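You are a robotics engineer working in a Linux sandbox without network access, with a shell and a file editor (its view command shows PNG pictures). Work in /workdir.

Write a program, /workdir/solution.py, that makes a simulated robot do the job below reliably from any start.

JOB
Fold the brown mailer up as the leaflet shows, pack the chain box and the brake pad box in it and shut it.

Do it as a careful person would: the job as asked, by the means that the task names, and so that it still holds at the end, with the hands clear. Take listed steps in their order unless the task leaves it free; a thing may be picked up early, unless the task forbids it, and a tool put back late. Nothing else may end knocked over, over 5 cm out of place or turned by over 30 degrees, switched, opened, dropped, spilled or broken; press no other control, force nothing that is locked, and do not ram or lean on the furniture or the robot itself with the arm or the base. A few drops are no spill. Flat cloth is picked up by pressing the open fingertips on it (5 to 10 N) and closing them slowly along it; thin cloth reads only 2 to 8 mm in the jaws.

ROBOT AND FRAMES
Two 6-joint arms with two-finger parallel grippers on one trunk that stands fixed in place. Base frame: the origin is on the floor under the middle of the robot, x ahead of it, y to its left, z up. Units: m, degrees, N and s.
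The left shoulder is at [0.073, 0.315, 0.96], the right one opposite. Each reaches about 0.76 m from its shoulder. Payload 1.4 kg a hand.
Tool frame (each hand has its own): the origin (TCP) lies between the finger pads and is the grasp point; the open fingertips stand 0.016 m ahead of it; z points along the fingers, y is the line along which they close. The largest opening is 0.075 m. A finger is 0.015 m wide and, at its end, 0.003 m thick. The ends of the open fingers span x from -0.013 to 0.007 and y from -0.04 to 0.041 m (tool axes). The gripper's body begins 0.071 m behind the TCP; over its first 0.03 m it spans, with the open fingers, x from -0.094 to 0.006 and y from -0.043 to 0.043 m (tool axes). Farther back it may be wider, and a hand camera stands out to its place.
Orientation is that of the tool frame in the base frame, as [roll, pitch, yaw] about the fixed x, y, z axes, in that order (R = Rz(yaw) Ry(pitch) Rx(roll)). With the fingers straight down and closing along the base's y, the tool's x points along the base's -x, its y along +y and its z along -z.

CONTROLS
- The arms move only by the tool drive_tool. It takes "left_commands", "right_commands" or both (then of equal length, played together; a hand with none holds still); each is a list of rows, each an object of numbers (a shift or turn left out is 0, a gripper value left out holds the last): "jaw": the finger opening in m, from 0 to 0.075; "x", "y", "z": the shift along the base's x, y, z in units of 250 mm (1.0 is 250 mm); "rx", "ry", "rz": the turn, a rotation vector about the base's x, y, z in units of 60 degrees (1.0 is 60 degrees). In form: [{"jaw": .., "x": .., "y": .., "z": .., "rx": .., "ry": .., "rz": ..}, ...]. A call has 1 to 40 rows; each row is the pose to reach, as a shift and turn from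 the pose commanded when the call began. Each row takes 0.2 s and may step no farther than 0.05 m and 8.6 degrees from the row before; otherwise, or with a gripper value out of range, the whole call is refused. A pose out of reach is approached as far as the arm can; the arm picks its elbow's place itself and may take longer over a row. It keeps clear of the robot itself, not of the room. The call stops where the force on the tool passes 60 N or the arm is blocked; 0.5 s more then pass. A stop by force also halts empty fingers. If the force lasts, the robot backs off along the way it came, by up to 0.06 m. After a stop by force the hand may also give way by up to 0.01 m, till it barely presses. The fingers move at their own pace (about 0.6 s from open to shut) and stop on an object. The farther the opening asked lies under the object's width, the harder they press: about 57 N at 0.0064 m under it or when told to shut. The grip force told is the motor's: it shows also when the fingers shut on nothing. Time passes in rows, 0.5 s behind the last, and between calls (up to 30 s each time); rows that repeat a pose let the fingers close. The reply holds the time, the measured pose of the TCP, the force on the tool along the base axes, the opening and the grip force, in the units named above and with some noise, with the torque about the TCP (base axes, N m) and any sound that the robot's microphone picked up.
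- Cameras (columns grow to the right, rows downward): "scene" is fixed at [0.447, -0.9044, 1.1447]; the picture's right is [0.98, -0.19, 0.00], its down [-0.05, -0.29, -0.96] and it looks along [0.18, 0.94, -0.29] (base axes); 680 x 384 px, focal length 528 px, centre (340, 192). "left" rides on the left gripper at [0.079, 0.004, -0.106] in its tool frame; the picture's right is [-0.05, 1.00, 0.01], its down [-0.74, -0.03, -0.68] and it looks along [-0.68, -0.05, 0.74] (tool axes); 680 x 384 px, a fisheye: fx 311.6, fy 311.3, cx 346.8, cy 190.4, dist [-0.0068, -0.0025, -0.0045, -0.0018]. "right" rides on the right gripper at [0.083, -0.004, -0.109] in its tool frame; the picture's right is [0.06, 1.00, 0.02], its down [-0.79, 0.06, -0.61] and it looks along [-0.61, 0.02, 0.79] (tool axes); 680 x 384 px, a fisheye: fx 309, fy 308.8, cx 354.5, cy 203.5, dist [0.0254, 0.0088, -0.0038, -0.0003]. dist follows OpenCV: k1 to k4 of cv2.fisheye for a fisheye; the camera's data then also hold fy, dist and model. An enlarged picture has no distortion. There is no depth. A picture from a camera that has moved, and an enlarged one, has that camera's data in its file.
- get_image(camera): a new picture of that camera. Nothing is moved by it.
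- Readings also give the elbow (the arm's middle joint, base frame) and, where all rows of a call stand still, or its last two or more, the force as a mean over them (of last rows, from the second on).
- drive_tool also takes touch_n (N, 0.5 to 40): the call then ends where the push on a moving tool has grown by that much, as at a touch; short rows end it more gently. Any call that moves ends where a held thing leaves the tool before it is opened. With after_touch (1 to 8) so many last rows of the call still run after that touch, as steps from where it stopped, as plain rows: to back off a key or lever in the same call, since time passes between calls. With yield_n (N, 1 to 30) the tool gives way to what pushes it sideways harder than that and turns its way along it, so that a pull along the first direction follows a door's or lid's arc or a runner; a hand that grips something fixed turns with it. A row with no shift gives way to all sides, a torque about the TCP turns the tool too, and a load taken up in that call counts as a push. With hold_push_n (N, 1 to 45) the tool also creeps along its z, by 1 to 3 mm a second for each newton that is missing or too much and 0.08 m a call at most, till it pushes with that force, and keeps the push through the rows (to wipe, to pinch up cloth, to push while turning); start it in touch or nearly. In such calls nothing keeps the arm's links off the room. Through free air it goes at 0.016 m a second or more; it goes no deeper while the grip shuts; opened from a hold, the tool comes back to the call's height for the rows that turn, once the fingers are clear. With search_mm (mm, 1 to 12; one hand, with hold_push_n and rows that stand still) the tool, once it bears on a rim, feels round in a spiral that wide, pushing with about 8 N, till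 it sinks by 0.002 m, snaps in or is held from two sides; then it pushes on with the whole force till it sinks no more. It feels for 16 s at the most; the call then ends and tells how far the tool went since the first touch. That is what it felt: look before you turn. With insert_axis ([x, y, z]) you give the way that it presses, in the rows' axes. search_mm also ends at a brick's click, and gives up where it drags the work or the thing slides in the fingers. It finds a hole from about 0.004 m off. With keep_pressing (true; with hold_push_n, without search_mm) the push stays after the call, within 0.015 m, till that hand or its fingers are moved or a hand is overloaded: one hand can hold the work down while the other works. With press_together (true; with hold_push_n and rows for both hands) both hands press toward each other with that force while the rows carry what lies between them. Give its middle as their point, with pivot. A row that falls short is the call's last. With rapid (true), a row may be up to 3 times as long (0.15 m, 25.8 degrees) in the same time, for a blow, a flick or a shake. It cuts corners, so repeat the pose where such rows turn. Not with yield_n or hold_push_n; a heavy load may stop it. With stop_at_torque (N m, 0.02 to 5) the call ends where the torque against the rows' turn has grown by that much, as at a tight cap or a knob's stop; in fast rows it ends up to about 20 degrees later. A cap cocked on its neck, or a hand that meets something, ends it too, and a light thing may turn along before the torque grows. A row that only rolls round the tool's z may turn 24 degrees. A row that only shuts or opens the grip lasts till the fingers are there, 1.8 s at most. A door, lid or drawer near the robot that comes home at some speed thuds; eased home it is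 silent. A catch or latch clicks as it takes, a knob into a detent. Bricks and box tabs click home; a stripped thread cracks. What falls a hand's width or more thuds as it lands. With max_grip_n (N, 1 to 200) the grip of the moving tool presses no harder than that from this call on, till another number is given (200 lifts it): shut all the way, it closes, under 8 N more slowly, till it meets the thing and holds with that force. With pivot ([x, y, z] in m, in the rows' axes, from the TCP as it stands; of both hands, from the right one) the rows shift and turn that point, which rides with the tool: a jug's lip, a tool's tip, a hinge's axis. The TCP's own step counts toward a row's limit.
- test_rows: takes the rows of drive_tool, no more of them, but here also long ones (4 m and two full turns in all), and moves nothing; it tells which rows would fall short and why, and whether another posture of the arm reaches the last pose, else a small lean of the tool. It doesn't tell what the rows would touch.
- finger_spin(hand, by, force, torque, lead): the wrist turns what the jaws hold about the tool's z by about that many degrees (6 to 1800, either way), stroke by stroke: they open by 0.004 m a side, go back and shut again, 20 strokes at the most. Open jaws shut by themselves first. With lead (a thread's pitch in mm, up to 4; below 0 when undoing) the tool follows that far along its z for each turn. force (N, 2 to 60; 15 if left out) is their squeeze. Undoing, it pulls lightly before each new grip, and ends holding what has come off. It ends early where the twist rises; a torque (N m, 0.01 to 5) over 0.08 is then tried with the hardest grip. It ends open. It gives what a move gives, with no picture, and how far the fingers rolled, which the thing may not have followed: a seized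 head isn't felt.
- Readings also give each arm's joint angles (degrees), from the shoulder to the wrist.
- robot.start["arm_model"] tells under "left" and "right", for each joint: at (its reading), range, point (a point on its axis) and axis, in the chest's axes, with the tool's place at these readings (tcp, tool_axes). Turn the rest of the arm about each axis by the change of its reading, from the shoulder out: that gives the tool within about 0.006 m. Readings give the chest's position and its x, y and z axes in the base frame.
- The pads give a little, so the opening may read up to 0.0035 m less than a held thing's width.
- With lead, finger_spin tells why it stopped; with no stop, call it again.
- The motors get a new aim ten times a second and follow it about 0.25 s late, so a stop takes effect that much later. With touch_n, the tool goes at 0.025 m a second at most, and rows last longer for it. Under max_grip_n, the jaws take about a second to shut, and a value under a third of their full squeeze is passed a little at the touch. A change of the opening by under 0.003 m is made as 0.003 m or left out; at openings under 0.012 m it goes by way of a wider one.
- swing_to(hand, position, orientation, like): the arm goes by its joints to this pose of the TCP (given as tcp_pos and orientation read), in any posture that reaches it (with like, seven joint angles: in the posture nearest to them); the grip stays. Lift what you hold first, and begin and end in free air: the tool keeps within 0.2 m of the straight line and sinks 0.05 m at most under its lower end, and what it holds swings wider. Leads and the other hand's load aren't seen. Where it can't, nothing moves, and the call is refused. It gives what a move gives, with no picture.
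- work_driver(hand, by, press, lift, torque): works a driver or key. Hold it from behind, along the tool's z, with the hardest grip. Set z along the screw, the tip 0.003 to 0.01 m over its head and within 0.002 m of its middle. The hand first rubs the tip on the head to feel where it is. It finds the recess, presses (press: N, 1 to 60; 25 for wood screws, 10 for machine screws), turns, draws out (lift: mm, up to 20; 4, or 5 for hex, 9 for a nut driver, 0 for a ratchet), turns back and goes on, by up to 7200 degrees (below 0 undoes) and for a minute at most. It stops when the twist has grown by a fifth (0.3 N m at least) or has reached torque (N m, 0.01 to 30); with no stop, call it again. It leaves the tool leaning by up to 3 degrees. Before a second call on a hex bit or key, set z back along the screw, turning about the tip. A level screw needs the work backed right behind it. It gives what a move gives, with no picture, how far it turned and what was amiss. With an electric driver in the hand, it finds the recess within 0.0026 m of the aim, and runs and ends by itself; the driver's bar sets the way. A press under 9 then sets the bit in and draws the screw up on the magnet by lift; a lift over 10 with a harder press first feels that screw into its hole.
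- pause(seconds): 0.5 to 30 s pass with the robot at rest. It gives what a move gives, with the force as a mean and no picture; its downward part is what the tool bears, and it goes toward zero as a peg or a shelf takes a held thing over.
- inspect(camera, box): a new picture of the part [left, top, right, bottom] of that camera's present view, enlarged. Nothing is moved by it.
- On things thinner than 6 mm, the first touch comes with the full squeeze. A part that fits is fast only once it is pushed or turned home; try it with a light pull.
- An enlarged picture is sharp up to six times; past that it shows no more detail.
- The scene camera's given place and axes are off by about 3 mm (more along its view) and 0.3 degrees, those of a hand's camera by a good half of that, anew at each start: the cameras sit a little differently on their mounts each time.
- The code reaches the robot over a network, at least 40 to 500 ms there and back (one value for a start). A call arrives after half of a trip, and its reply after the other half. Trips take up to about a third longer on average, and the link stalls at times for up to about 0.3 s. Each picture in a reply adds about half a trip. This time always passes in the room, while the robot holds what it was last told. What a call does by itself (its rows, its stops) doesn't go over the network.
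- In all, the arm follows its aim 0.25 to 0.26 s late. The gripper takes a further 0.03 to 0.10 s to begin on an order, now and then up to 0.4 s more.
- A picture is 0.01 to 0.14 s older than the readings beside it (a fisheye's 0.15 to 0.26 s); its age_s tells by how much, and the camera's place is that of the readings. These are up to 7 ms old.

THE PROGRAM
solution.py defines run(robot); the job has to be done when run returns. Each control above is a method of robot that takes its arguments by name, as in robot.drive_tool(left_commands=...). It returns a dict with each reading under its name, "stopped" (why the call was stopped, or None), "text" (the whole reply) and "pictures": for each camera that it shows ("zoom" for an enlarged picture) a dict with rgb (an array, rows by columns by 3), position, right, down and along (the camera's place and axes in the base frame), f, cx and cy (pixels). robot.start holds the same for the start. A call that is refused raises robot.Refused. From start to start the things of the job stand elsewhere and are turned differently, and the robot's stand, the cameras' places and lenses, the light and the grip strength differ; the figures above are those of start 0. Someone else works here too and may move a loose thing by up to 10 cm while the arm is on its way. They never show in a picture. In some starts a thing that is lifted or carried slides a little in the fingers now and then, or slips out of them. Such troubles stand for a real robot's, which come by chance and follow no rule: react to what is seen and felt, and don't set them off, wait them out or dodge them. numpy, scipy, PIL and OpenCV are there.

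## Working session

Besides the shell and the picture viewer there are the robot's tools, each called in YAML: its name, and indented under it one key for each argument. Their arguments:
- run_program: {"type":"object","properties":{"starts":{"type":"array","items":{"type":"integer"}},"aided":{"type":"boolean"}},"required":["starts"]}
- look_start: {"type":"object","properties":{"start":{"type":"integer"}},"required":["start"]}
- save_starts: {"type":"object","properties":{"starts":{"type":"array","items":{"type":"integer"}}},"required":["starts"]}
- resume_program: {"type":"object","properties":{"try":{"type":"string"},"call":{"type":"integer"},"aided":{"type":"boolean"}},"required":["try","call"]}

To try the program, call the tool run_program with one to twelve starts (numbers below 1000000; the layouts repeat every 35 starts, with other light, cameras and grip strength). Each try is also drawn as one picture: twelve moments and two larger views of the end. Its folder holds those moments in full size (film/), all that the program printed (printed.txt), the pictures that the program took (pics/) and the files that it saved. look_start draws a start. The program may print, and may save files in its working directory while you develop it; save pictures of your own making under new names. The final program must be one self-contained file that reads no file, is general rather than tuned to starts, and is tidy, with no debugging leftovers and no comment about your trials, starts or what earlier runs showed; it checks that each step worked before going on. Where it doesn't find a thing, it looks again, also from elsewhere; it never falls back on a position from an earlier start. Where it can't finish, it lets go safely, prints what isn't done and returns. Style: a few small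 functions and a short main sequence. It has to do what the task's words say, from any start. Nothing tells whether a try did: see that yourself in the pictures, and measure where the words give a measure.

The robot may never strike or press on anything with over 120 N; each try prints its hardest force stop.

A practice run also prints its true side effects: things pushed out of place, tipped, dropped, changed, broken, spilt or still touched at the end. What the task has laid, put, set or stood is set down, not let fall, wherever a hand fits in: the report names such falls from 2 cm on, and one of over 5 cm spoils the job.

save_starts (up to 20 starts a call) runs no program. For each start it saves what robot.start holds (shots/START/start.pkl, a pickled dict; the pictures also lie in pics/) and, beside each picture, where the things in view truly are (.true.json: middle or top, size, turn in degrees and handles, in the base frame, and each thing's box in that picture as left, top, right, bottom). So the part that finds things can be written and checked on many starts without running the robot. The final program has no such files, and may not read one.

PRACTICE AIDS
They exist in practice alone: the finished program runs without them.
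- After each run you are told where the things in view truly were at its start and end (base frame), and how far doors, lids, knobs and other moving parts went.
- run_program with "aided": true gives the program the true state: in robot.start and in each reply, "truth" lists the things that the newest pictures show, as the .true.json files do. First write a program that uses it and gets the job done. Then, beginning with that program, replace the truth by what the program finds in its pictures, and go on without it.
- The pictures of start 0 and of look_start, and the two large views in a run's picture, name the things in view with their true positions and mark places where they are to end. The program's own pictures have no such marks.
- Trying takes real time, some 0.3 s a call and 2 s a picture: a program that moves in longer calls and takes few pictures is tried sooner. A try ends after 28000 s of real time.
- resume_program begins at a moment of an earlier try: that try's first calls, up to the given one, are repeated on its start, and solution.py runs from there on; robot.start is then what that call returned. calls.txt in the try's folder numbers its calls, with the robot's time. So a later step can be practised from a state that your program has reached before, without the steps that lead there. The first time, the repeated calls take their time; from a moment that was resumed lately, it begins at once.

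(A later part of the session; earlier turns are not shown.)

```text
start 12: the program ran to its end; ended at 1707 s after 698 calls; force stops 0; side effects: none; picture: runs/078_start12/film.png
truly, at the start (base frame, m): brown mailer middle [0.468, 0.126, 0.733], turned -135.0 degrees; chain box middle [0.471, 0.374, 0.741], turned 92.0 degrees; brown mailer inside top [0.471, 0.123, 0.735], turned -135.0 degrees; brake pad box middle [0.488, -0.305, 0.74], turned -13.0 degrees; brown mailer left front ear middle [0.488, 0.266, 0.733], turned to -0.0 degrees (shut 90.0, open 0.0); red towel middle [0.665, 0.615, 0.748], its own corners [[0.706, 0.559, 0.733], [0.755, 0.638, 0.733], [0.573, 0.637, 0.733], [0.603, 0.478, 0.733]], 35% lying open
truly, at the end (base frame, m): brown mailer middle [0.377, 0.007, 0.733], turned -47.0 degrees; chain box middle [0.385, 0.014, 0.744], turned 137.0 degrees; brown mailer inside top [0.38, 0.01, 0.735], turned -47.0 degrees; brake pad box middle [0.379, 0.011, 0.762], turned 140.0 degrees; brown mailer left lid wing middle [0.319, 0.063, 0.808], turned to 95.0 degrees (shut 90.0, open 0.0); brown mailer left wall top middle [0.315, 0.072, 0.796], turned to 86.9 degrees (shut 90.0, open 0.0); brown mailer left outer wall middle [0.312, 0.075, 0.765], turned to 89.6 degrees (shut 90.0, open 0.0); brown mailer left inner wall middle [0.317, 0.069, 0.766], turned to 92.4 degrees (shut 90.0, open 0.0); brown mailer tuck flap middle [0.335, -0.033, 0.845], turned to 60.5 degrees (shut 90.0, open 0.0); brown mailer lid middle [0.384, 0.014, 0.827], turned to 53.5 degrees (shut 90.0, open 0.0); brown mailer front wall middle [0.338, -0.03, 0.764], turned to 90.7 degrees (shut 90.0, open 0.0); brown mailer right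 lid wing middle [0.43, -0.054, 0.808], turned to 94.6 degrees (shut 90.0, open 0.0); brown mailer right wall top middle [0.439, -0.059, 0.796], turned to 88.1 degrees (shut 90.0, open 0.0); brown mailer back wall middle [0.416, 0.044, 0.765], turned to 90.9 degrees (shut 90.0, open 0.0); brown mailer right outer wall middle [0.441, -0.061, 0.765], turned to 89.6 degrees (shut 90.0, open 0.0); brown mailer right inner wall middle [0.436, -0.056, 0.765], turned to 91.2 degrees (shut 90.0, open 0.0)
truly, parts that move: brown mailer left front ear turns from 90 (shut) to 0 (open) degrees: -0 at the start, -10.3 to 143.6 on the way, 89.5 at the end; brown mailer right outer wall turns from 90 (shut) to 0 (open) degrees: -0 at the start, -0 to 90.9 on the way, 89.6 at the end; brown mailer right front ear turns from 90 (shut) to 0 (open) degrees: -0 at the start, -10.3 to 142.2 on the way, 89.5 at the end; brown mailer right wall top turns from 90 (shut) to 0 (open) degrees: 0 at the start, -0.3 to 98.8 on the way, 88.1 at the end; brown mailer front wall turns from 90 (shut) to 0 (open) degrees: 0 at the start, 0 to 139.9 on the way, 90.7 at the end; brown mailer right back ear turns from 90 (shut) to 0 (open) degrees: 0 at the start, -9.7 to 139.6 on the way, 89.5 at the end; brown mailer right inner wall turns from 90 (shut) to 0 (open) degrees: 0 at the start, 0 to 110.4 on the way, 91.2 at the end; brown mailer back wall turns from 90 (shut) to 0 (open) degrees: -0 at the start, -0 to 140.9 on the way, 90.9 at the end
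FAILED S18 shutting the lid @698 shutting the lid failed: a place is out of reach for the right hand

start 15: the program ran to its end; ended at 1805 s after 773 calls; force stops 0; side effects: none; picture: runs/078_start15/film.png
truly, at the start (base frame, m): brown mailer middle [0.436, 0.067, 0.742], turned -141.0 degrees; chain box middle [0.467, 0.339, 0.75], turned 106.0 degrees; brown mailer inside top [0.438, 0.064, 0.743], turned -141.0 degrees; brake pad box middle [0.406, -0.393, 0.75], turned 154.0 degrees; brown mailer front wall middle [0.382, 0.133, 0.742], turned to 0.0 degrees (shut 90.0, open 0.0); brown mailer left front ear middle [0.471, 0.204, 0.742], turned to -0.0 degrees (shut 90.0, open 0.0); brown mailer right front ear middle [0.294, 0.061, 0.742], turned to -0.0 degrees (shut 90.0, open 0.0); brown mailer left outer wall middle [0.533, 0.146, 0.742], turned to -0.0 degrees (shut 90.0, open 0.0); brown mailer right outer wall middle [0.339, -0.012, 0.742], turned to -0.0 degrees (shut 90.0, open 0.0); brown mailer left wall top middle [0.56, 0.168, 0.742], turned to 0.0 degrees (shut 90.0, open 0.0); brown mailer right wall top middle [0.312, -0.034, 0.742], turned to 0.0 degrees (shut 90.0, open 0.0); brown mailer back wall middle [0.49, 0.001, 0.742], turned to -0.0 degrees (shut 90.0, open 0.0); brown mailer left inner wall middle [0.586, 0.189, 0.742], turned to 0.0 degrees (shut 90.0, open 0.0); brown mailer left back ear middle [0.577, 0.073, 0.742], turned to 0.0 degrees (shut 90.0, open 0.0); brown mailer right inner wall middle [0.285, -0.055, 0.742], turned to 0.0 degrees (shut 90.0, open 0.0); brown mailer right back ear middle [0.4, -0.07, 0.742], turned to 0.0 degrees (shut 90.0, open 0.0)
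truly, at the end (base frame, m): brown mailer middle [0.46, 0.091, 0.742], turned -96.0 degrees; chain box middle [0.474, 0.091, 0.753], turned 82.0 degrees; brown mailer inside top [0.464, 0.091, 0.743], turned -96.0 degrees; brake pad box middle [0.468, 0.092, 0.772], turned -96.0 degrees; brown mailer left lid wing middle [0.466, 0.172, 0.817], turned to 93.0 degrees (shut 90.0, open 0.0); brown mailer left wall top middle [0.47, 0.181, 0.805], turned to 85.0 degrees (shut 90.0, open 0.0); brown mailer tuck flap middle [0.401, 0.098, 0.862], turned to 44.5 degrees (shut 90.0, open 0.0); brown mailer left outer wall middle [0.47, 0.184, 0.774], turned to 89.6 degrees (shut 90.0, open 0.0); brown mailer left inner wall middle [0.47, 0.177, 0.775], turned to 94.8 degrees (shut 90.0, open 0.0); brown mailer lid middle [0.471, 0.09, 0.836], turned to 53.6 degrees (shut 90.0, open 0.0); brown mailer front wall middle [0.407, 0.097, 0.773], turned to 90.6 degrees (shut 90.0, open 0.0); brown mailer back wall middle [0.513, 0.085, 0.774], turned to 90.8 degrees (shut 90.0, open 0.0); brown mailer right lid wing middle [0.448, 0.011, 0.817], turned to 91.0 degrees (shut 90.0, open 0.0); brown mailer right wall top middle [0.45, 0.002, 0.805], turned to 84.1 degrees (shut 90.0, open 0.0); brown mailer right inner wall middle [0.451, 0.005, 0.775], turned to 95.2 degrees (shut 90.0, open 0.0); brown mailer right outer wall middle [0.45, -0.002, 0.774], turned to 89.6 degrees (shut 90.0, open 0.0)
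truly, parts that move: brown mailer front wall turns from 90 (shut) to 0 (open) degrees: 0 at the start, 0 to 140.3 on the way, 90.6 at the end; brown mailer left front ear turns from 90 (shut) to 0 (open) degrees: -0 at the start, -11.2 to 142.7 on the way, 89.5 at the end; brown mailer right front ear turns from 90 (shut) to 0 (open) degrees: -0 at the start, -11.2 to 144.8 on the way, 89.5 at the end; brown mailer left outer wall turns from 90 (shut) to 0 (open) degrees: -0 at the start, -1.5 to 90.4 on the way, 89.6 at the end; brown mailer right outer wall turns from 90 (shut) to 0 (open) degrees: -0 at the start, -0 to 90.4 on the way, 89.6 at the end; brown mailer left wall top turns from 90 (shut) to 0 (open) degrees: 0 at the start, -0.3 to 99.8 on the way, 85 at the end; brown mailer right wall top turns from 90 (shut) to 0 (open) degrees: 0 at the start, -0.2 to 91.2 on the way, 84.1 at the end; brown mailer back wall turns from 90 (shut) to 0 (open) degrees: -0 at the start, -0 to 140.8 on the way, 90.8 at the end
FAILED S18 shutting the lid @773

start 16: the program ran to its end; ended at 1465 s after 654 calls; force stops 0; side effects: none; picture: runs/078_start16/film.png
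truly, at the start (base frame, m): brown mailer middle [0.433, -0.044, 0.75], turned -67.0 degrees; chain box middle [0.414, 0.317, 0.758], turned 47.0 degrees; brown mailer inside top [0.437, -0.043, 0.752], turned -67.0 degrees; brake pad box middle [0.432, -0.266, 0.757], turned -72.0 degrees; brown mailer right front ear middle [0.4, -0.182, 0.75], turned to -0.0 degrees (shut 90.0, open 0.0); brown mailer right outer wall middle [0.482, -0.159, 0.75], turned to -0.0 degrees (shut 90.0, open 0.0); brown mailer right wall top middle [0.495, -0.191, 0.75], turned to 0.0 degrees (shut 90.0, open 0.0); brown mailer front wall middle [0.354, -0.077, 0.75], turned to 0.0 degrees (shut 90.0, open 0.0); brown mailer left inner wall middle [0.357, 0.135, 0.75], turned to 0.0 degrees (shut 90.0, open 0.0); brown mailer right inner wall middle [0.509, -0.223, 0.75], turned to 0.0 degrees (shut 90.0, open 0.0); brown mailer left wall top middle [0.37, 0.103, 0.75], turned to 0.0 degrees (shut 90.0, open 0.0); brown mailer left outer wall middle [0.384, 0.071, 0.75], turned to -0.0 degrees (shut 90.0, open 0.0); brown mailer left front ear middle [0.311, 0.028, 0.75], turned to -0.0 degrees (shut 90.0, open 0.0); brown mailer right back ear middle [0.555, -0.116, 0.75], turned to 0.0 degrees (shut 90.0, open 0.0); brown mailer left back ear middle [0.466, 0.093, 0.75], turned to 0.0 degrees (shut 90.0, open 0.0); brown mailer back wall middle [0.512, -0.011, 0.75], turned to -0.0 degrees (shut 90.0, open 0.0)
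truly, at the end (base frame, m): brown mailer middle [0.416, 0.014, 0.75], turned -81.0 degrees; chain box middle [0.433, 0.015, 0.761], turned -83.0 degrees; brown mailer inside top [0.42, 0.015, 0.752], turned -81.0 degrees; brake pad box middle [0.427, 0.021, 0.779], turned -83.0 degrees; brown mailer left wall top middle [0.403, 0.104, 0.814], turned to 80.7 degrees (shut 90.0, open 0.0); brown mailer left outer wall middle [0.402, 0.107, 0.782], turned to 89.6 degrees (shut 90.0, open 0.0); brown mailer left inner wall middle [0.403, 0.1, 0.783], turned to 98.5 degrees (shut 90.0, open 0.0); brown mailer left lid wing middle [0.405, 0.094, 0.788], turned to 94.5 degrees (shut 90.0, open 0.0); brown mailer right wall top middle [0.43, -0.075, 0.814], turned to 80.2 degrees (shut 90.0, open 0.0); brown mailer right lid wing middle [0.429, -0.065, 0.788], turned to 94.8 degrees (shut 90.0, open 0.0); brown mailer right outer wall middle [0.43, -0.078, 0.782], turned to 89.6 degrees (shut 90.0, open 0.0); brown mailer right inner wall middle [0.429, -0.071, 0.783], turned to 99.1 degrees (shut 90.0, open 0.0); brown mailer lid middle [0.416, 0.015, 0.811], turned to 91.3 degrees (shut 90.0, open 0.0); brown mailer back wall middle [0.469, 0.022, 0.782], turned to 91.2 degrees (shut 90.0, open 0.0); brown mailer tuck flap middle [0.365, 0.007, 0.78], turned to 88.3 degrees (shut 90.0, open 0.0); brown mailer front wall middle [0.362, 0.006, 0.781], turned to 89.2 degrees (shut 90.0, open 0.0)
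truly, parts that move: brown mailer right front ear turns from 90 (shut) to 0 (open) degrees: -0 at the start, -12.4 to 144.1 on the way, 89.5 at the end; brown mailer right outer wall turns from 90 (shut) to 0 (open) degrees: -0 at the start, -0 to 91.3 on the way, 89.6 at the end; brown mailer right wall top turns from 90 (shut) to 0 (open) degrees: 0 at the start, -0.3 to 90.4 on the way, 80.2 at the end; brown mailer front wall turns from 90 (shut) to 0 (open) degrees: 0 at the start, 0 to 140.9 on the way, 89.2 at the end; brown mailer left inner wall turns from 90 (shut) to 0 (open) degrees: 0 at the start, -0.4 to 107.1 on the way, 98.5 at the end; brown mailer right inner wall turns from 90 (shut) to 0 (open) degrees: 0 at the start, 0 to 112.1 on the way, 99.1 at the end; brown mailer left wall top turns from 90 (shut) to 0 (open) degrees: 0 at the start, -0.5 to 99.8 on the way, 80.7 at the end; brown mailer left outer wall turns from 90 (shut) to 0 (open) degrees: -0 at the start, -1.5 to 90.4 on the way, 89.6 at the end
reached S19 @654

start 17: the program ran to its end; ended at 1355 s after 622 calls; force stops 0; side effects: none; picture: runs/078_start17/film.png
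truly, at the start (base frame, m): brown mailer middle [0.475, 0.072, 0.736], turned -112.0 degrees; chain box middle [0.504, 0.373, 0.744], turned -122.0 degrees; brown mailer inside top [0.478, 0.071, 0.738], turned -112.0 degrees; brake pad box middle [0.446, -0.285, 0.744], turned -26.0 degrees; brown mailer right inner wall middle [0.402, -0.108, 0.736], turned to 0.0 degrees (shut 90.0, open 0.0); brown mailer right wall top middle [0.415, -0.076, 0.736], turned to 0.0 degrees (shut 90.0, open 0.0); brown mailer right front ear middle [0.354, -0.002, 0.736], turned to -0.0 degrees (shut 90.0, open 0.0); brown mailer right outer wall middle [0.428, -0.044, 0.736], turned to -0.0 degrees (shut 90.0, open 0.0); brown mailer right back ear middle [0.51, -0.065, 0.736], turned to 0.0 degrees (shut 90.0, open 0.0); brown mailer front wall middle [0.396, 0.104, 0.736], turned to 0.0 degrees (shut 90.0, open 0.0); brown mailer right lid wing middle [0.593, -0.089, 0.736], turned to 0.0 degrees (shut 90.0, open 0.0); brown mailer back wall middle [0.554, 0.04, 0.736], turned to -0.0 degrees (shut 90.0, open 0.0); brown mailer lid middle [0.632, 0.009, 0.736], turned to -0.0 degrees (shut 90.0, open 0.0); brown mailer left front ear middle [0.439, 0.209, 0.736], turned to -0.0 degrees (shut 90.0, open 0.0); brown mailer left outer wall middle [0.521, 0.188, 0.736], turned to -0.0 degrees (shut 90.0, open 0.0); brown mailer left back ear middle [0.595, 0.146, 0.736], turned to 0.0 degrees (shut 90.0, open 0.0)
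truly, at the end (base frame, m): brown mailer middle [0.415, -0.006, 0.736], turned -85.0 degrees; chain box middle [0.431, -0.007, 0.747], turned 94.0 degrees; brown mailer inside top [0.419, -0.006, 0.738], turned -85.0 degrees; brake pad box middle [0.424, -0.003, 0.766], turned 95.0 degrees; brown mailer left wall top middle [0.407, 0.084, 0.8], turned to 81.2 degrees (shut 90.0, open 0.0); brown mailer left outer wall middle [0.406, 0.087, 0.768], turned to 89.6 degrees (shut 90.0, open 0.0); brown mailer left inner wall middle [0.407, 0.08, 0.77], turned to 98.1 degrees (shut 90.0, open 0.0); brown mailer left lid wing middle [0.409, 0.074, 0.774], turned to 94.4 degrees (shut 90.0, open 0.0); brown mailer right wall top middle [0.423, -0.096, 0.8], turned to 82.0 degrees (shut 90.0, open 0.0); brown mailer right outer wall middle [0.424, -0.099, 0.768], turned to 89.6 degrees (shut 90.0, open 0.0); brown mailer right lid wing middle [0.424, -0.086, 0.774], turned to 94.6 degrees (shut 90.0, open 0.0); brown mailer right inner wall middle [0.423, -0.092, 0.769], turned to 97.3 degrees (shut 90.0, open 0.0); brown mailer right front ear middle [0.393, -0.099, 0.767], turned to 89.5 degrees (shut 90.0, open 0.0); brown mailer lid middle [0.415, -0.006, 0.797], turned to 91.4 degrees (shut 90.0, open 0.0); brown mailer tuck flap middle [0.364, -0.011, 0.767], turned to 88.2 degrees (shut 90.0, open 0.0); brown mailer front wall middle [0.361, -0.011, 0.768], turned to 89.3 degrees (shut 90.0, open 0.0)
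truly, parts that move: brown mailer right inner wall turns from 90 (shut) to 0 (open) degrees: 0 at the start, 0 to 111.5 on the way, 97.3 at the end; brown mailer right wall top turns from 90 (shut) to 0 (open) degrees: 0 at the start, -0.3 to 92.3 on the way, 82 at the end; brown mailer right front ear turns from 90 (shut) to 0 (open) degrees: -0 at the start, -19 to 146.2 on the way, 89.5 at the end; brown mailer right outer wall turns from 90 (shut) to 0 (open) degrees: -0 at the start, -0 to 90.4 on the way, 89.6 at the end; brown mailer right back ear turns from 90 (shut) to 0 (open) degrees: 0 at the start, -11.1 to 140.2 on the way, 89.5 at the end; brown mailer front wall turns from 90 (shut) to 0 (open) degrees: 0 at the start, 0 to 143.2 on the way, 89.3 at the end; brown mailer right lid wing turns from 90 (shut) to 0 (open) degrees: 0 at the start, -19 to 158.2 on the way, 94.6 at the end; brown mailer back wall turns from 90 (shut) to 0 (open) degrees: -0 at the start, -0 to 141.5 on the way, 91.1 at the end
reached S19 @622

start 18: the program ran to its end; ended at 1387 s after 651 calls; force stops 3, the hardest at 73 N; side effects: none; picture: runs/078_start18/film.png
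truly, at the start (base frame, m): brown mailer middle [0.447, 0.016, 0.747], turned -114.0 degrees; chain box middle [0.446, 0.378, 0.755], turned 45.0 degrees; brown mailer inside top [0.451, 0.014, 0.748], turned -114.0 degrees; brake pad box middle [0.452, -0.316, 0.754], turned 45.0 degrees; brown mailer right front ear middle [0.324, -0.054, 0.747], turned to -0.0 degrees (shut 90.0, open 0.0); brown mailer right wall top middle [0.382, -0.13, 0.747], turned to 0.0 degrees (shut 90.0, open 0.0); brown mailer left front ear middle [0.416, 0.154, 0.747], turned to -0.0 degrees (shut 90.0, open 0.0); brown mailer right outer wall middle [0.396, -0.098, 0.747], turned to -0.0 degrees (shut 90.0, open 0.0); brown mailer right inner wall middle [0.368, -0.161, 0.747], turned to 0.0 degrees (shut 90.0, open 0.0); brown mailer front wall middle [0.369, 0.051, 0.747], turned to 0.0 degrees (shut 90.0, open 0.0); brown mailer left outer wall middle [0.498, 0.13, 0.747], turned to -0.0 degrees (shut 90.0, open 0.0); brown mailer left wall top middle [0.512, 0.162, 0.747], turned to 0.0 degrees (shut 90.0, open 0.0); brown mailer right back ear middle [0.478, -0.122, 0.747], turned to 0.0 degrees (shut 90.0, open 0.0); brown mailer left inner wall middle [0.526, 0.193, 0.747], turned to 0.0 degrees (shut 90.0, open 0.0); brown mailer back wall middle [0.525, -0.019, 0.747], turned to -0.0 degrees (shut 90.0, open 0.0); brown mailer left back ear middle [0.57, 0.086, 0.747], turned to 0.0 degrees (shut 90.0, open 0.0)
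truly, at the end (base frame, m): brown mailer middle [0.409, 0.007, 0.747], turned -90.0 degrees; chain box middle [0.424, 0.002, 0.758], turned -92.0 degrees; brown mailer inside top [0.413, 0.007, 0.748], turned -90.0 degrees; brake pad box middle [0.417, 0.012, 0.776], turned 89.0 degrees; brown mailer left wall top middle [0.408, 0.098, 0.81], turned to 79.1 degrees (shut 90.0, open 0.0); brown mailer left outer wall middle [0.408, 0.101, 0.778], turned to 89.7 degrees (shut 90.0, open 0.0); brown mailer left front ear middle [0.378, 0.097, 0.777], turned to 89.5 degrees (shut 90.0, open 0.0); brown mailer left inner wall middle [0.408, 0.094, 0.78], turned to 100.2 degrees (shut 90.0, open 0.0); brown mailer left lid wing middle [0.41, 0.087, 0.784], turned to 95.0 degrees (shut 90.0, open 0.0); brown mailer left back ear middle [0.438, 0.098, 0.776], turned to 89.5 degrees (shut 90.0, open 0.0); brown mailer right wall top middle [0.409, -0.083, 0.81], turned to 80.9 degrees (shut 90.0, open 0.0); brown mailer right lid wing middle [0.41, -0.073, 0.784], turned to 95.0 degrees (shut 90.0, open 0.0); brown mailer right outer wall middle [0.409, -0.086, 0.778], turned to 89.6 degrees (shut 90.0, open 0.0); brown mailer right inner wall middle [0.409, -0.079, 0.78], turned to 98.3 degrees (shut 90.0, open 0.0); brown mailer lid middle [0.409, 0.007, 0.807], turned to 91.3 degrees (shut 90.0, open 0.0); brown mailer tuck flap middle [0.357, 0.007, 0.777], turned to 88.2 degrees (shut 90.0, open 0.0)
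truly, parts that move: brown mailer right front ear turns from 90 (shut) to 0 (open) degrees: -0 at the start, -23 to 146.4 on the way, 89.5 at the end; brown mailer right wall top turns from 90 (shut) to 0 (open) degrees: 0 at the start, -0.3 to 92.7 on the way, 80.9 at the end; brown mailer left front ear turns from 90 (shut) to 0 (open) degrees: -0 at the start, -23 to 142.8 on the way, 89.5 at the end; brown mailer right outer wall turns from 90 (shut) to 0 (open) degrees: -0 at the start, -0 to 90.4 on the way, 89.6 at the end; brown mailer right inner wall turns from 90 (shut) to 0 (open) degrees: 0 at the start, 0 to 112.4 on the way, 98.3 at the end; brown mailer front wall turns from 90 (shut) to 0 (open) degrees: 0 at the start, 0 to 144.7 on the way, 89.2 at the end; brown mailer left outer wall turns from 90 (shut) to 0 (open) degrees: -0 at the start, -1.5 to 90.4 on the way, 89.7 at the end; brown mailer left wall top turns from 90 (shut) to 0 (open) degrees: 0 at the start, 0 to 99.9 on the way, 79.1 at the end
reached S19 @651

start 19: the program ran to its end; ended at 1406 s after 658 calls; force stops 0; side effects: none; picture: runs/078_start19/film.png
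truly, at the start (base frame, m): brown mailer middle [0.476, -0.062, 0.732], turned -111.0 degrees; chain box middle [0.405, 0.353, 0.74], turned 10.0 degrees; brown mailer inside top [0.48, -0.064, 0.734], turned -111.0 degrees; brake pad box middle [0.496, -0.288, 0.74], turned 78.0 degrees; brown mailer front wall middle [0.397, -0.032, 0.732], turned to 0.0 degrees (shut 90.0, open 0.0); brown mailer left front ear middle [0.439, 0.074, 0.732], turned to -0.0 degrees (shut 90.0, open 0.0); brown mailer right inner wall middle [0.406, -0.243, 0.732], turned to 0.0 degrees (shut 90.0, open 0.0); brown mailer right front ear middle [0.356, -0.138, 0.732], turned to -0.0 degrees (shut 90.0, open 0.0); brown mailer left outer wall middle [0.521, 0.054, 0.732], turned to -0.0 degrees (shut 90.0, open 0.0); brown mailer right wall top middle [0.418, -0.211, 0.732], turned to 0.0 degrees (shut 90.0, open 0.0); brown mailer left wall top middle [0.534, 0.087, 0.732], turned to 0.0 degrees (shut 90.0, open 0.0); brown mailer left inner wall middle [0.546, 0.118, 0.732], turned to 0.0 degrees (shut 90.0, open 0.0); brown mailer right outer wall middle [0.431, -0.179, 0.732], turned to -0.0 degrees (shut 90.0, open 0.0); brown mailer left back ear middle [0.596, 0.013, 0.732], turned to 0.0 degrees (shut 90.0, open 0.0); brown mailer back wall middle [0.556, -0.094, 0.732], turned to -0.0 degrees (shut 90.0, open 0.0); brown mailer right back ear middle [0.513, -0.199, 0.732], turned to 0.0 degrees (shut 90.0, open 0.0)
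truly, at the end (base frame, m): brown mailer middle [0.43, -0.002, 0.732], turned -92.0 degrees; chain box middle [0.444, -0.002, 0.743], turned -93.0 degrees; brown mailer inside top [0.434, -0.002, 0.734], turned -92.0 degrees; brake pad box middle [0.44, 0.001, 0.762], turned 86.0 degrees; brown mailer left wall top middle [0.433, 0.088, 0.795], turned to 85.6 degrees (shut 90.0, open 0.0); brown mailer left outer wall middle [0.433, 0.092, 0.764], turned to 89.6 degrees (shut 90.0, open 0.0); brown mailer right wall top middle [0.428, -0.092, 0.796], turned to 81.3 degrees (shut 90.0, open 0.0); brown mailer left inner wall middle [0.433, 0.085, 0.765], turned to 94.6 degrees (shut 90.0, open 0.0); brown mailer left lid wing middle [0.434, 0.078, 0.77], turned to 94.6 degrees (shut 90.0, open 0.0); brown mailer right outer wall middle [0.427, -0.095, 0.764], turned to 89.6 degrees (shut 90.0, open 0.0); brown mailer right lid wing middle [0.429, -0.082, 0.77], turned to 94.8 degrees (shut 90.0, open 0.0); brown mailer right inner wall middle [0.428, -0.088, 0.765], turned to 97.9 degrees (shut 90.0, open 0.0); brown mailer lid middle [0.431, -0.002, 0.793], turned to 91.5 degrees (shut 90.0, open 0.0); brown mailer tuck flap middle [0.379, 0.0, 0.762], turned to 88.1 degrees (shut 90.0, open 0.0); brown mailer front wall middle [0.376, 0.0, 0.763], turned to 89.3 degrees (shut 90.0, open 0.0); brown mailer back wall middle [0.484, -0.004, 0.764], turned to 91.0 degrees (shut 90.0, open 0.0)
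truly, parts that move: brown mailer front wall turns from 90 (shut) to 0 (open) degrees: 0 at the start, 0 to 142.9 on the way, 89.3 at the end; brown mailer left front ear turns from 90 (shut) to 0 (open) degrees: -0 at the start, -18.3 to 145 on the way, 89.5 at the end; brown mailer right inner wall turns from 90 (shut) to 0 (open) degrees: 0 at the start, 0 to 110.2 on the way, 97.9 at the end; brown mailer right front ear turns from 90 (shut) to 0 (open) degrees: -0 at the start, -18.3 to 141.9 on the way, 89.5 at the end; brown mailer left outer wall turns from 90 (shut) to 0 (open) degrees: -0 at the start, -1.5 to 90.4 on the way, 89.6 at the end; brown mailer right wall top turns from 90 (shut) to 0 (open) degrees: 0 at the start, -0.3 to 93.1 on the way, 81.3 at the end; brown mailer left wall top turns from 90 (shut) to 0 (open) degrees: 0 at the start, 0 to 99.7 on the way, 85.6 at the end; brown mailer left inner wall turns from 90 (shut) to 0 (open) degrees: 0 at the start, -0.2 to 108.9 on the way, 94.6 at the end
reached S19 @658

start 20: the program ran to its end; ended at 1270 s after 647 calls; force stops 0; side effects: none; picture: runs/078_start20/film.png
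truly, at the start (base frame, m): brown mailer middle [0.443, -0.018, 0.748], turned -66.0 degrees; chain box middle [0.326, 0.268, 0.756], turned -31.0 degrees; brown mailer inside top [0.446, -0.017, 0.75], turned -66.0 degrees; brake pad box middle [0.439, -0.33, 0.755], turned -1.0 degrees; brown mailer left front ear middle [0.32, 0.051, 0.748], turned to -0.0 degrees (shut 90.0, open 0.0); brown mailer left wall top middle [0.378, 0.127, 0.748], turned to 0.0 degrees (shut 90.0, open 0.0); brown mailer left outer wall middle [0.392, 0.096, 0.748], turned to -0.0 degrees (shut 90.0, open 0.0); brown mailer left inner wall middle [0.364, 0.159, 0.748], turned to 0.0 degrees (shut 90.0, open 0.0); brown mailer right front ear middle [0.412, -0.157, 0.748], turned to -0.0 degrees (shut 90.0, open 0.0); brown mailer front wall middle [0.365, -0.053, 0.748], turned to 0.0 degrees (shut 90.0, open 0.0); brown mailer left back ear middle [0.473, 0.12, 0.748], turned to 0.0 degrees (shut 90.0, open 0.0); brown mailer right outer wall middle [0.494, -0.133, 0.748], turned to -0.0 degrees (shut 90.0, open 0.0); brown mailer right wall top middle [0.508, -0.164, 0.748], turned to 0.0 degrees (shut 90.0, open 0.0); brown mailer back wall middle [0.521, 0.016, 0.748], turned to -0.0 degrees (shut 90.0, open 0.0); brown mailer right inner wall middle [0.522, -0.196, 0.748], turned to 0.0 degrees (shut 90.0, open 0.0); brown mailer left lid wing middle [0.555, 0.147, 0.748], turned to 0.0 degrees (shut 90.0, open 0.0)
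truly, at the end (base frame, m): brown mailer middle [0.425, -0.009, 0.748], turned -84.0 degrees; chain box middle [0.441, -0.007, 0.759], turned -85.0 degrees; brown mailer inside top [0.429, -0.009, 0.75], turned -84.0 degrees; brake pad box middle [0.433, -0.007, 0.777], turned 95.0 degrees; brown mailer left wall top middle [0.416, 0.081, 0.812], turned to 82.3 degrees (shut 90.0, open 0.0); brown mailer left outer wall middle [0.416, 0.084, 0.78], turned to 89.6 degrees (shut 90.0, open 0.0); brown mailer left inner wall middle [0.416, 0.077, 0.781], turned to 97.0 degrees (shut 90.0, open 0.0); brown mailer left lid wing middle [0.418, 0.071, 0.786], turned to 94.4 degrees (shut 90.0, open 0.0); brown mailer left back ear middle [0.445, 0.083, 0.778], turned to 89.5 degrees (shut 90.0, open 0.0); brown mailer right wall top middle [0.434, -0.099, 0.812], turned to 80.9 degrees (shut 90.0, open 0.0); brown mailer right lid wing middle [0.435, -0.089, 0.786], turned to 94.7 degrees (shut 90.0, open 0.0); brown mailer right outer wall middle [0.435, -0.102, 0.78], turned to 89.6 degrees (shut 90.0, open 0.0); brown mailer right inner wall middle [0.434, -0.095, 0.781], turned to 98.4 degrees (shut 90.0, open 0.0); brown mailer lid middle [0.425, -0.009, 0.809], turned to 91.4 degrees (shut 90.0, open 0.0); brown mailer tuck flap middle [0.374, -0.014, 0.779], turned to 88.2 degrees (shut 90.0, open 0.0); brown mailer front wall middle [0.371, -0.015, 0.779], turned to 89.3 degrees (shut 90.0, open 0.0)
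truly, parts that move: brown mailer left front ear turns from 90 (shut) to 0 (open) degrees: -0 at the start, -12 to 144.9 on the way, 89.5 at the end; brown mailer left wall top turns from 90 (shut) to 0 (open) degrees: 0 at the start, -0.4 to 99.7 on the way, 82.3 at the end; brown mailer left outer wall turns from 90 (shut) to 0 (open) degrees: -0 at the start, -1.6 to 90.4 on the way, 89.6 at the end; brown mailer left inner wall turns from 90 (shut) to 0 (open) degrees: 0 at the start, -0.3 to 107.9 on the way, 97 at the end; brown mailer right front ear turns from 90 (shut) to 0 (open) degrees: -0 at the start, -12 to 141.6 on the way, 89.5 at the end; brown mailer front wall turns from 90 (shut) to 0 (open) degrees: 0 at the start, 0 to 140.7 on the way, 89.3 at the end; brown mailer left back ear turns from 90 (shut) to 0 (open) degrees: 0 at the start, -9.3 to 140.9 on the way, 89.5 at the end; brown mailer right outer wall turns from 90 (shut) to 0 (open) degrees: -0 at the start, -0 to 91.6 on the way, 89.6 at the end
reached S19 @647

start 21: the program ran to its end; ended at 1422 s after 676 calls; force stops 0; side effects: none; picture: runs/078_start21/film.png
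truly, at the start (base frame, m): brown mailer middle [0.421, -0.071, 0.744], turned -110.0 degrees; chain box middle [0.406, 0.273, 0.752], turned -65.0 degrees; brown mailer inside top [0.424, -0.073, 0.746], turned -110.0 degrees; brake pad box middle [0.406, -0.394, 0.75], turned -113.0 degrees; brown mailer right front ear middle [0.303, -0.149, 0.744], turned to -0.0 degrees (shut 90.0, open 0.0); brown mailer left front ear middle [0.381, 0.065, 0.744], turned to -0.0 degrees (shut 90.0, open 0.0); brown mailer front wall middle [0.341, -0.042, 0.744], turned to 0.0 degrees (shut 90.0, open 0.0); brown mailer right outer wall middle [0.378, -0.189, 0.744], turned to -0.0 degrees (shut 90.0, open 0.0); brown mailer right wall top middle [0.366, -0.221, 0.744], turned to 0.0 degrees (shut 90.0, open 0.0); brown mailer right inner wall middle [0.354, -0.254, 0.744], turned to 0.0 degrees (shut 90.0, open 0.0); brown mailer left outer wall middle [0.463, 0.046, 0.744], turned to -0.0 degrees (shut 90.0, open 0.0); brown mailer right back ear middle [0.461, -0.207, 0.744], turned to 0.0 degrees (shut 90.0, open 0.0); brown mailer left wall top middle [0.475, 0.079, 0.744], turned to 0.0 degrees (shut 90.0, open 0.0); brown mailer left inner wall middle [0.487, 0.111, 0.744], turned to 0.0 degrees (shut 90.0, open 0.0); brown mailer back wall middle [0.501, -0.101, 0.744], turned to -0.0 degrees (shut 90.0, open 0.0); brown mailer left back ear middle [0.539, 0.007, 0.744], turned to 0.0 degrees (shut 90.0, open 0.0)
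truly, at the end (base frame, m): brown mailer middle [0.432, -0.008, 0.744], turned -84.0 degrees; chain box middle [0.447, -0.006, 0.755], turned -84.0 degrees; brown mailer inside top [0.436, -0.007, 0.746], turned -84.0 degrees; brake pad box middle [0.438, -0.001, 0.772], turned -84.0 degrees; brown mailer left wall top middle [0.422, 0.082, 0.808], turned to 80.7 degrees (shut 90.0, open 0.0); brown mailer left outer wall middle [0.421, 0.085, 0.776], turned to 89.6 degrees (shut 90.0, open 0.0); brown mailer left inner wall middle [0.422, 0.078, 0.777], turned to 98.6 degrees (shut 90.0, open 0.0); brown mailer right wall top middle [0.442, -0.097, 0.808], turned to 81.9 degrees (shut 90.0, open 0.0); brown mailer left lid wing middle [0.424, 0.072, 0.782], turned to 94.1 degrees (shut 90.0, open 0.0); brown mailer left back ear middle [0.451, 0.085, 0.774], turned to 89.5 degrees (shut 90.0, open 0.0); brown mailer right outer wall middle [0.442, -0.101, 0.776], turned to 89.6 degrees (shut 90.0, open 0.0); brown mailer right lid wing middle [0.442, -0.087, 0.782], turned to 95.0 degrees (shut 90.0, open 0.0); brown mailer right inner wall middle [0.441, -0.094, 0.777], turned to 97.4 degrees (shut 90.0, open 0.0); brown mailer lid middle [0.432, -0.008, 0.805], turned to 91.4 degrees (shut 90.0, open 0.0); brown mailer tuck flap middle [0.381, -0.013, 0.774], turned to 88.2 degrees (shut 90.0, open 0.0); brown mailer front wall middle [0.378, -0.014, 0.775], turned to 89.2 degrees (shut 90.0, open 0.0)
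truly, parts that move: brown mailer right front ear turns from 90 (shut) to 0 (open) degrees: -0 at the start, -16.4 to 145 on the way, 89.5 at the end; brown mailer left front ear turns from 90 (shut) to 0 (open) degrees: -0 at the start, -16.4 to 143.9 on the way, 89.5 at the end; brown mailer front wall turns from 90 (shut) to 0 (open) degrees: 0 at the start, 0 to 142.2 on the way, 89.2 at the end; brown mailer right outer wall turns from 90 (shut) to 0 (open) degrees: -0 at the start, -0 to 90.4 on the way, 89.6 at the end; brown mailer right wall top turns from 90 (shut) to 0 (open) degrees: 0 at the start, -0.3 to 91.1 on the way, 81.9 at the end; brown mailer right inner wall turns from 90 (shut) to 0 (open) degrees: 0 at the start, 0 to 109.2 on the way, 97.4 at the end; brown mailer left outer wall turns from 90 (shut) to 0 (open) degrees: -0 at the start, -2.2 to 90.4 on the way, 89.6 at the end; brown mailer right back ear turns from 90 (shut) to 0 (open) degrees: 0 at the start, -8.6 to 139.4 on the way, 89.5 at the end
reached S19 @676

start 22: the program ran to its end; ended at 1304 s after 598 calls; force stops 0; side effects: none; picture: runs/078_start22/film.png
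truly, at the start (base frame, m): brown mailer middle [0.387, 0.028, 0.739], turned -116.0 degrees; chain box middle [0.483, 0.368, 0.747], turned 144.0 degrees; brown mailer inside top [0.391, 0.026, 0.74], turned -116.0 degrees; brake pad box middle [0.435, -0.337, 0.745], turned -131.0 degrees; brown mailer right wall top middle [0.318, -0.116, 0.739], turned to 0.0 degrees (shut 90.0, open 0.0); brown mailer right outer wall middle [0.333, -0.085, 0.739], turned to -0.0 degrees (shut 90.0, open 0.0); brown mailer right inner wall middle [0.303, -0.147, 0.739], turned to 0.0 degrees (shut 90.0, open 0.0); brown mailer right front ear middle [0.262, -0.038, 0.739], turned to -0.0 degrees (shut 90.0, open 0.0); brown mailer right back ear middle [0.414, -0.111, 0.739], turned to 0.0 degrees (shut 90.0, open 0.0); brown mailer left front ear middle [0.361, 0.167, 0.739], turned to -0.0 degrees (shut 90.0, open 0.0); brown mailer front wall middle [0.311, 0.065, 0.739], turned to 0.0 degrees (shut 90.0, open 0.0); brown mailer back wall middle [0.464, -0.009, 0.739], turned to -0.0 degrees (shut 90.0, open 0.0); brown mailer right lid wing middle [0.494, -0.141, 0.739], turned to 0.0 degrees (shut 90.0, open 0.0); brown mailer left outer wall middle [0.442, 0.14, 0.739], turned to -0.0 degrees (shut 90.0, open 0.0); brown mailer left wall top middle [0.457, 0.172, 0.739], turned to 0.0 degrees (shut 90.0, open 0.0); brown mailer lid middle [0.54, -0.046, 0.739], turned to -0.0 degrees (shut 90.0, open 0.0)
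truly, at the end (base frame, m): brown mailer middle [0.413, 0.001, 0.739], turned -85.0 degrees; chain box middle [0.43, 0.003, 0.75], turned 94.0 degrees; brown mailer inside top [0.417, 0.001, 0.74], turned -85.0 degrees; brake pad box middle [0.423, 0.007, 0.767], turned -85.0 degrees; brown mailer left wall top middle [0.406, 0.09, 0.802], turned to 81.5 degrees (shut 90.0, open 0.0); brown mailer left outer wall middle [0.405, 0.094, 0.77], turned to 89.6 degrees (shut 90.0, open 0.0); brown mailer left inner wall middle [0.406, 0.087, 0.772], turned to 97.8 degrees (shut 90.0, open 0.0); brown mailer left lid wing middle [0.408, 0.08, 0.776], turned to 95.0 degrees (shut 90.0, open 0.0); brown mailer right wall top middle [0.421, -0.089, 0.802], turned to 80.8 degrees (shut 90.0, open 0.0); brown mailer right lid wing middle [0.421, -0.079, 0.776], turned to 94.5 degrees (shut 90.0, open 0.0); brown mailer right outer wall middle [0.421, -0.093, 0.77], turned to 89.6 degrees (shut 90.0, open 0.0); brown mailer right inner wall middle [0.421, -0.085, 0.772], turned to 98.5 degrees (shut 90.0, open 0.0); brown mailer lid middle [0.414, 0.001, 0.799], turned to 91.4 degrees (shut 90.0, open 0.0); brown mailer tuck flap middle [0.362, -0.004, 0.769], turned to 88.2 degrees (shut 90.0, open 0.0); brown mailer front wall middle [0.359, -0.004, 0.77], turned to 89.3 degrees (shut 90.0, open 0.0); brown mailer back wall middle [0.466, 0.005, 0.77], turned to 91.1 degrees (shut 90.0, open 0.0)
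truly, parts that move: brown mailer right wall top turns from 90 (shut) to 0 (open) degrees: 0 at the start, -0.3 to 92.3 on the way, 80.8 at the end; brown mailer right outer wall turns from 90 (shut) to 0 (open) degrees: -0 at the start, -0 to 90.9 on the way, 89.6 at the end; brown mailer right inner wall turns from 90 (shut) to 0 (open) degrees: 0 at the start, 0 to 111.9 on the way, 98.5 at the end; brown mailer right front ear turns from 90 (shut) to 0 (open) degrees: -0 at the start, -19.2 to 144.1 on the way, 89.5 at the end; brown mailer right back ear turns from 90 (shut) to 0 (open) degrees: 0 at the start, -10.5 to 141.2 on the way, 89.5 at the end; brown mailer left front ear turns from 90 (shut) to 0 (open) degrees: -0 at the start, -19.2 to 143.6 on the way, 89.5 at the end; brown mailer front wall turns from 90 (shut) to 0 (open) degrees: 0 at the start, 0 to 143.3 on the way, 89.3 at the end; brown mailer back wall turns from 90 (shut) to 0 (open) degrees: -0 at the start, -0 to 141.2 on the way, 91.1 at the end
reached S19 @598
```

```bash
cd /workdir; cp -r src old/src_078; f(){ dev/tr $2 $3 078_start$1 | sed 's/^#//; s/ w[0-9]*//g' | cut -c1-130; }; for s in 3 8 12; do echo == $s; sed -n '/^S17/,$p' runs/078_start$s/log.txt | sed 's/see\[[^]]*\]//; s/ [lr]w=[0-9/]*//g' | cut -c1-70 | tr '\n' ' ' | tr -s ' '; echo; done; n=$(grep '^S18' runs/078_start3/log.txt | sed 's/S18 @\([0-9]*\).*/\1/'); f 3 $((n+8)) 640;  n=$(grep '^S17' runs/078_start12/log.txt | sed 's/S17 @\([0-9]*\).*/\1/'); dev/st $n 698 078_start12;  n=$(grep '^S17' runs/078_start8/log.txt | sed 's/S17 @\([0-9]*\).*/\1/'); dev/st $n 722 078_start8
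```

```text
== 3
S17 @584 folding the tuck flap #591 l=-1/-1 #606 l=-2/-1 tf=54/53 S18 @606 shutting the lid #640 l=83/90 tf=88/90 
== 8
S17 @647 folding the tuck flap #654 l=-1/-1 #669 l=-3/-1 tf=55/54 S18 @669 shutting the lid #703 l=82/80 tf=88/92 not done @703 [381. 0.8 -62.7] M[-1.5 -0.6 -0.3] bw=91 lbe=90 lfe #707 l=82/80 tf=88/92 #722 l=83/80 tf=89/98 
== 12
S17 @605 folding the tuck flap #612 l=-1/-1 #627 l=-2/-1 tf=52/54 S18 @627 shutting the lid observe failed trouble @667 the mailer does not look as it should #673 l=98/48 tf=82/76 >>#684 left hand OOR: row 7 (row 7: the arm would meet the robot's b trouble @684 a move fell short (out of reach) #691 l=56/54 tf=54/60 #696 l=56/54 tf=54/60 
614 R[24 20 160] e[-1 -3 3] p[0 0 -1] | tf=93 l=11
615 R[23 16 138] e[-2 1 3] p[0 0 -2] | tf=111
616 R[24 9 124] e[-1 3 2] p[1 0 -2] | tf=120 l=18
617 R[25 4 110] e[0 4 0] p[1 -1 -3] | M[399 -1 -89] tf=124
618 R[26 -3 103] e[1 1 2] p[1 -1 -3] | M[395 -1 -89] l=20
619 R[27 -8 97] e[2 0 3] p[1 -2 -4] | l=26
620 R[24 -10 91] e[-1 1 2] p[1 -2 -5] | M[396 2 -89] l=32
621 R[24 -12 86] e[-1 0 2] p[1 -2 -5] | l=37
622 R[23 -12 82] e[-2 1 2] p[1 -2 -5] | M[398 4 -89] l=42
623 R[22 -13 77] e[-3 1 2] p[2 -2 -5] | l=47
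624 L[-186 -15 130] e[-1 0 0] | 
625 L[-55 -3 128] e[0 -1 1] | 
626 L[-53 -12 112] e[2 4 3] R[23 -14 75] e[-2 0 0] p[2 -2 -5] | l=52 tf=126
627 L[-56 -24 100] e[-1 -2 0] p[0 -1 -1] R[26 -19 70] e[1 -5 -5] p[2 -2 -5] | M[396 2 -89] l=65 tf=124
628 L[-55 -26 92] e[0 -1 2] p[0 0 -1] R[28 -22 68] e[3 -8 -7] p[2 -2 -5] | M[395 0 -88] l=70
629 L[-54 -23 93] e[1 2 2] p[0 0 -1] R[58 -20 111] e[-1 1 -1] | M[400 -2 -82] l=68 tf=104
630 R[185 -15 130] e[0 1 0] | 
631 L[-55 -26 82] e[0 1 1] p[0 0 -1] | l=77 tf=100
632 L[-55 -32 69] e[0 -3 0] p[0 -1 -1] | l=89 tf=91
633 L[-60 -33 64] e[-5 -4 -5] p[0 0 -8] | l=91 tf=88
635 L[-55 -30 69] e[0 -1 0] | l=90 tf=90
636 L[-186 -16 129] e[-1 -1 -1] | 
638 R[154 18 194] e[0 0 -1] | 
608:M[412 15 -80] 615:tf=1 616:tf=91 l=-12 bw=87 618:tf=56 l=-2 bw=89 619:tf=54 630:l=-0 631:tf=57 l=5 bw=91 632:tf=64 l=7 633:tf=73 634:tf=84 l=9 635:tf=94 636:tf=110 l=13 637:M[407 14 -81] tf=123 l=16 638:M[395 10 -81] l=10 tf=125 639:l=16 tf=120 640:M[397 18 -80] l=22 641:l=28 642:M[398 20 -79] l=32 643:M[400 22 -79] l=37 tf=125 644:l=41 647:M[398 21 -78] l=46 tf=127 648:M[389 17 -76] l=59 tf=132 649:l=64 650:M[391 24 -57] l=59 tf=106 652:l=70 tf=104 653:M[372 9 -46] l=78 tf=99 656:M[371 7 -46] l=68 tf=104 657:tf=76 659:l=48 676:l=57 677:l=65 678:l=72 679:l=80 680:l=85 tf=64 fw=91 681:l=86 tf=50 683:tf=58 684:tf=60 l=54 684:left hand out of reach 
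657:tf=1 l=-2 658:tf=91 l=-12 bw=87 660:tf=54 l=-1 bw=89 673:l=5 bw=91 674:tf=65 l=7 675:tf=74 676:tf=84 l=8 677:tf=95 678:tf=111 l=12 679:M[400 -5 -86] tf=115 l=20 680:M[397 -5 -86] tf=124 l=23 681:M[385 -6 -86] 682:l=29 683:M[386 -4 -86] l=35 684:l=41 tf=127 685:l=46 686:M[388 -3 -86] l=50 690:l=57 691:M[384 -8 -84] l=69 692:M[383 3 -65] l=63 tf=105 694:M[380 2 -63] l=73 tf=102 695:l=87 tf=93 696:l=91 tf=88 698:l=87 tf=92 699:l=80 708:tf=98 714:l=88 tf=91 715:l=92 tf=88 717:l=89 tf=90 718:l=80 tf=98 
```

```bash
cd /workdir; for s in 15 16; do echo == $s; sed -n '/^S18/,$p' runs/078_start$s/log.txt | sed 's/see\[[^]]*\]//; s/ [lr]w=[0-9/]*//g' | cut -c1-50 | tr '\n' ' ' | tr -s ' '; echo;  n=$(grep '^S18' runs/078_start$s/log.txt | sed 's/S18 @\([0-9]*\).*/\1/'); dev/st $((n+8)) $((n+100)) 078_start$s; echo; done; for s in 3 8 9 12 15 16 17 18 19 20 21 22; do echo -n "$s: "; awk '/^S[0-9]/{s=$1} /trouble|not done|>>|failed/{if(s!="S18")print s, substr($0,1,75)}' runs/078_start$s/log.txt | grep -v click | tr '\n' ';' | tr -s ' '; echo; done
```

```text
== 15
S18 @611 shutting the lid SABOTAGE tuck_flap #645 l=56/54 tf=41/45 not done @645 [428.4 13.8 -84.1] M[0.8 0.1 0.4] #649 l=56/54 tf=41/45 #665 l=11/12 tf=45/44 #699 l=56/54 tf=40/44 not done @699 [428.4 16.6 -83.9] M[1.6 0.9 0.3] #703 l=56/54 tf=40/44 #719 l=12/12 tf=43/44 #753 l=55/54 tf=106/44 not done @753 [430.6 18.7 -84. ] M[1.8 0.8 0.3] #757 l=55/54 tf=106/44 #773 l=55/54 tf=113/44 
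619:tf=97 620:tf=94 l=10 621:tf=96 l=18 622:l=27 623:tf=93 l=39 624:l=52 tf=85 625:l=62 tf=77 626:l=67 tf=75 627:l=70 628:M[429 13 -84] tf=71 633:tf=63 l=74 634:tf=56 636:l=81 637:l=86 tf=50 638:tf=42 fw=91 639:liw=95 641:tf=45 643:l=54 653:l=45 654:l=36 655:l=28 656:tf=43 l=20 bw=89 657:l=12 658:l=3 rwt=84 659:l=-6 660:l=9 661:tf=44 l=12 670:l=16 671:tf=47 l=20 672:l=26 673:l=31 674:l=40 bw=91 675:l=51 676:l=60 677:l=68 678:l=74 679:l=79 680:l=84 681:l=86 682:M[430 15 -84] 688:l=74 690:l=77 691:l=86 692:tf=44 695:l=54 707:l=45 708:l=36 709:l=29 710:l=20 bw=89 711:l=12 

== 16
S18 @604 shutting the lid SABOTAGE tuck_flap trouble @612 a place is out of reach for the rig #620 l=4/7 tf=53/56 #654 l=92/91 tf=88/88 
612:tf=95 615:l=7 618:tf=56 622:l=1 624:l=4 625:tf=65 l=6 626:tf=75 l=8 627:tf=85 628:tf=95 629:tf=113 l=12 630:tf=121 l=15 631:M[417 12 -86] tf=123 632:M[411 12 -86] l=18 633:l=24 634:l=29 635:M[413 15 -86] l=34 636:l=38 637:M[415 18 -86] l=43 640:l=50 tf=125 641:M[411 15 -86] l=67 tf=122 642:l=70 643:M[415 12 -81] tf=104 645:l=77 tf=100 646:l=88 tf=92 647:l=91 tf=88 

3: 
8: S5 not done @204 [428.6 2. -89.7] M[ 2.2 -2.8 -0.3] bw=31 fw=81 lfe=-1 rf;S13 >>#511 stopped in row 5 (left hand): the held thing left the tool; the co;S13 not done @524 [410.8 0.5 -89.7] M[-0.3 -1. 0.7] bw=89 fw=89 lbe=90 lf;
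9: 
12: S6 not done @237 [414.6 5.5 -87. ] M[-0.7 0.6 0.5] lbe=-1 lfe=-1 lw=2 l=;
15: S12 trouble @408 the left inner wall is caught on an ear;
16: 
17: 
18: S2 >>#87 stopped in row 2 (right hand): the force on the tool passed its lim;S2 trouble @87 a move fell short (stopped in row 2 (right hand): the force o;S2 >>#106 stopped in row 2 (right hand): the force on the tool passed its li;S2 trouble @106 a move fell short (stopped in row 2 (right hand): the force ;S2 >>#124 stopped in row 1 (right hand): the force on the tool passed its li;S2 trouble @124 a move fell short (stopped in row 1 (right hand): the force ;S12 not done @417 [412.4 4.2 -93.5] M[ 2.6 -3.2 -0.6] bw=88 fw=88 lfe=85 lw;
19: 
20: S13 trouble @467 the chain box is no longer there;
21: S12 not done @402 [427.1 4.1 -87.2] M[-0.5 0.6 0.3] bw=88 fw=88 lfe=86 lw;S12 not done @421 [427.4 3.1 -87.3] M[-0.5 0.4 0.5] bw=88 fw=88 lfe=86 lw;S14 trouble @526 the brake pad box is no longer there;
22: 
```

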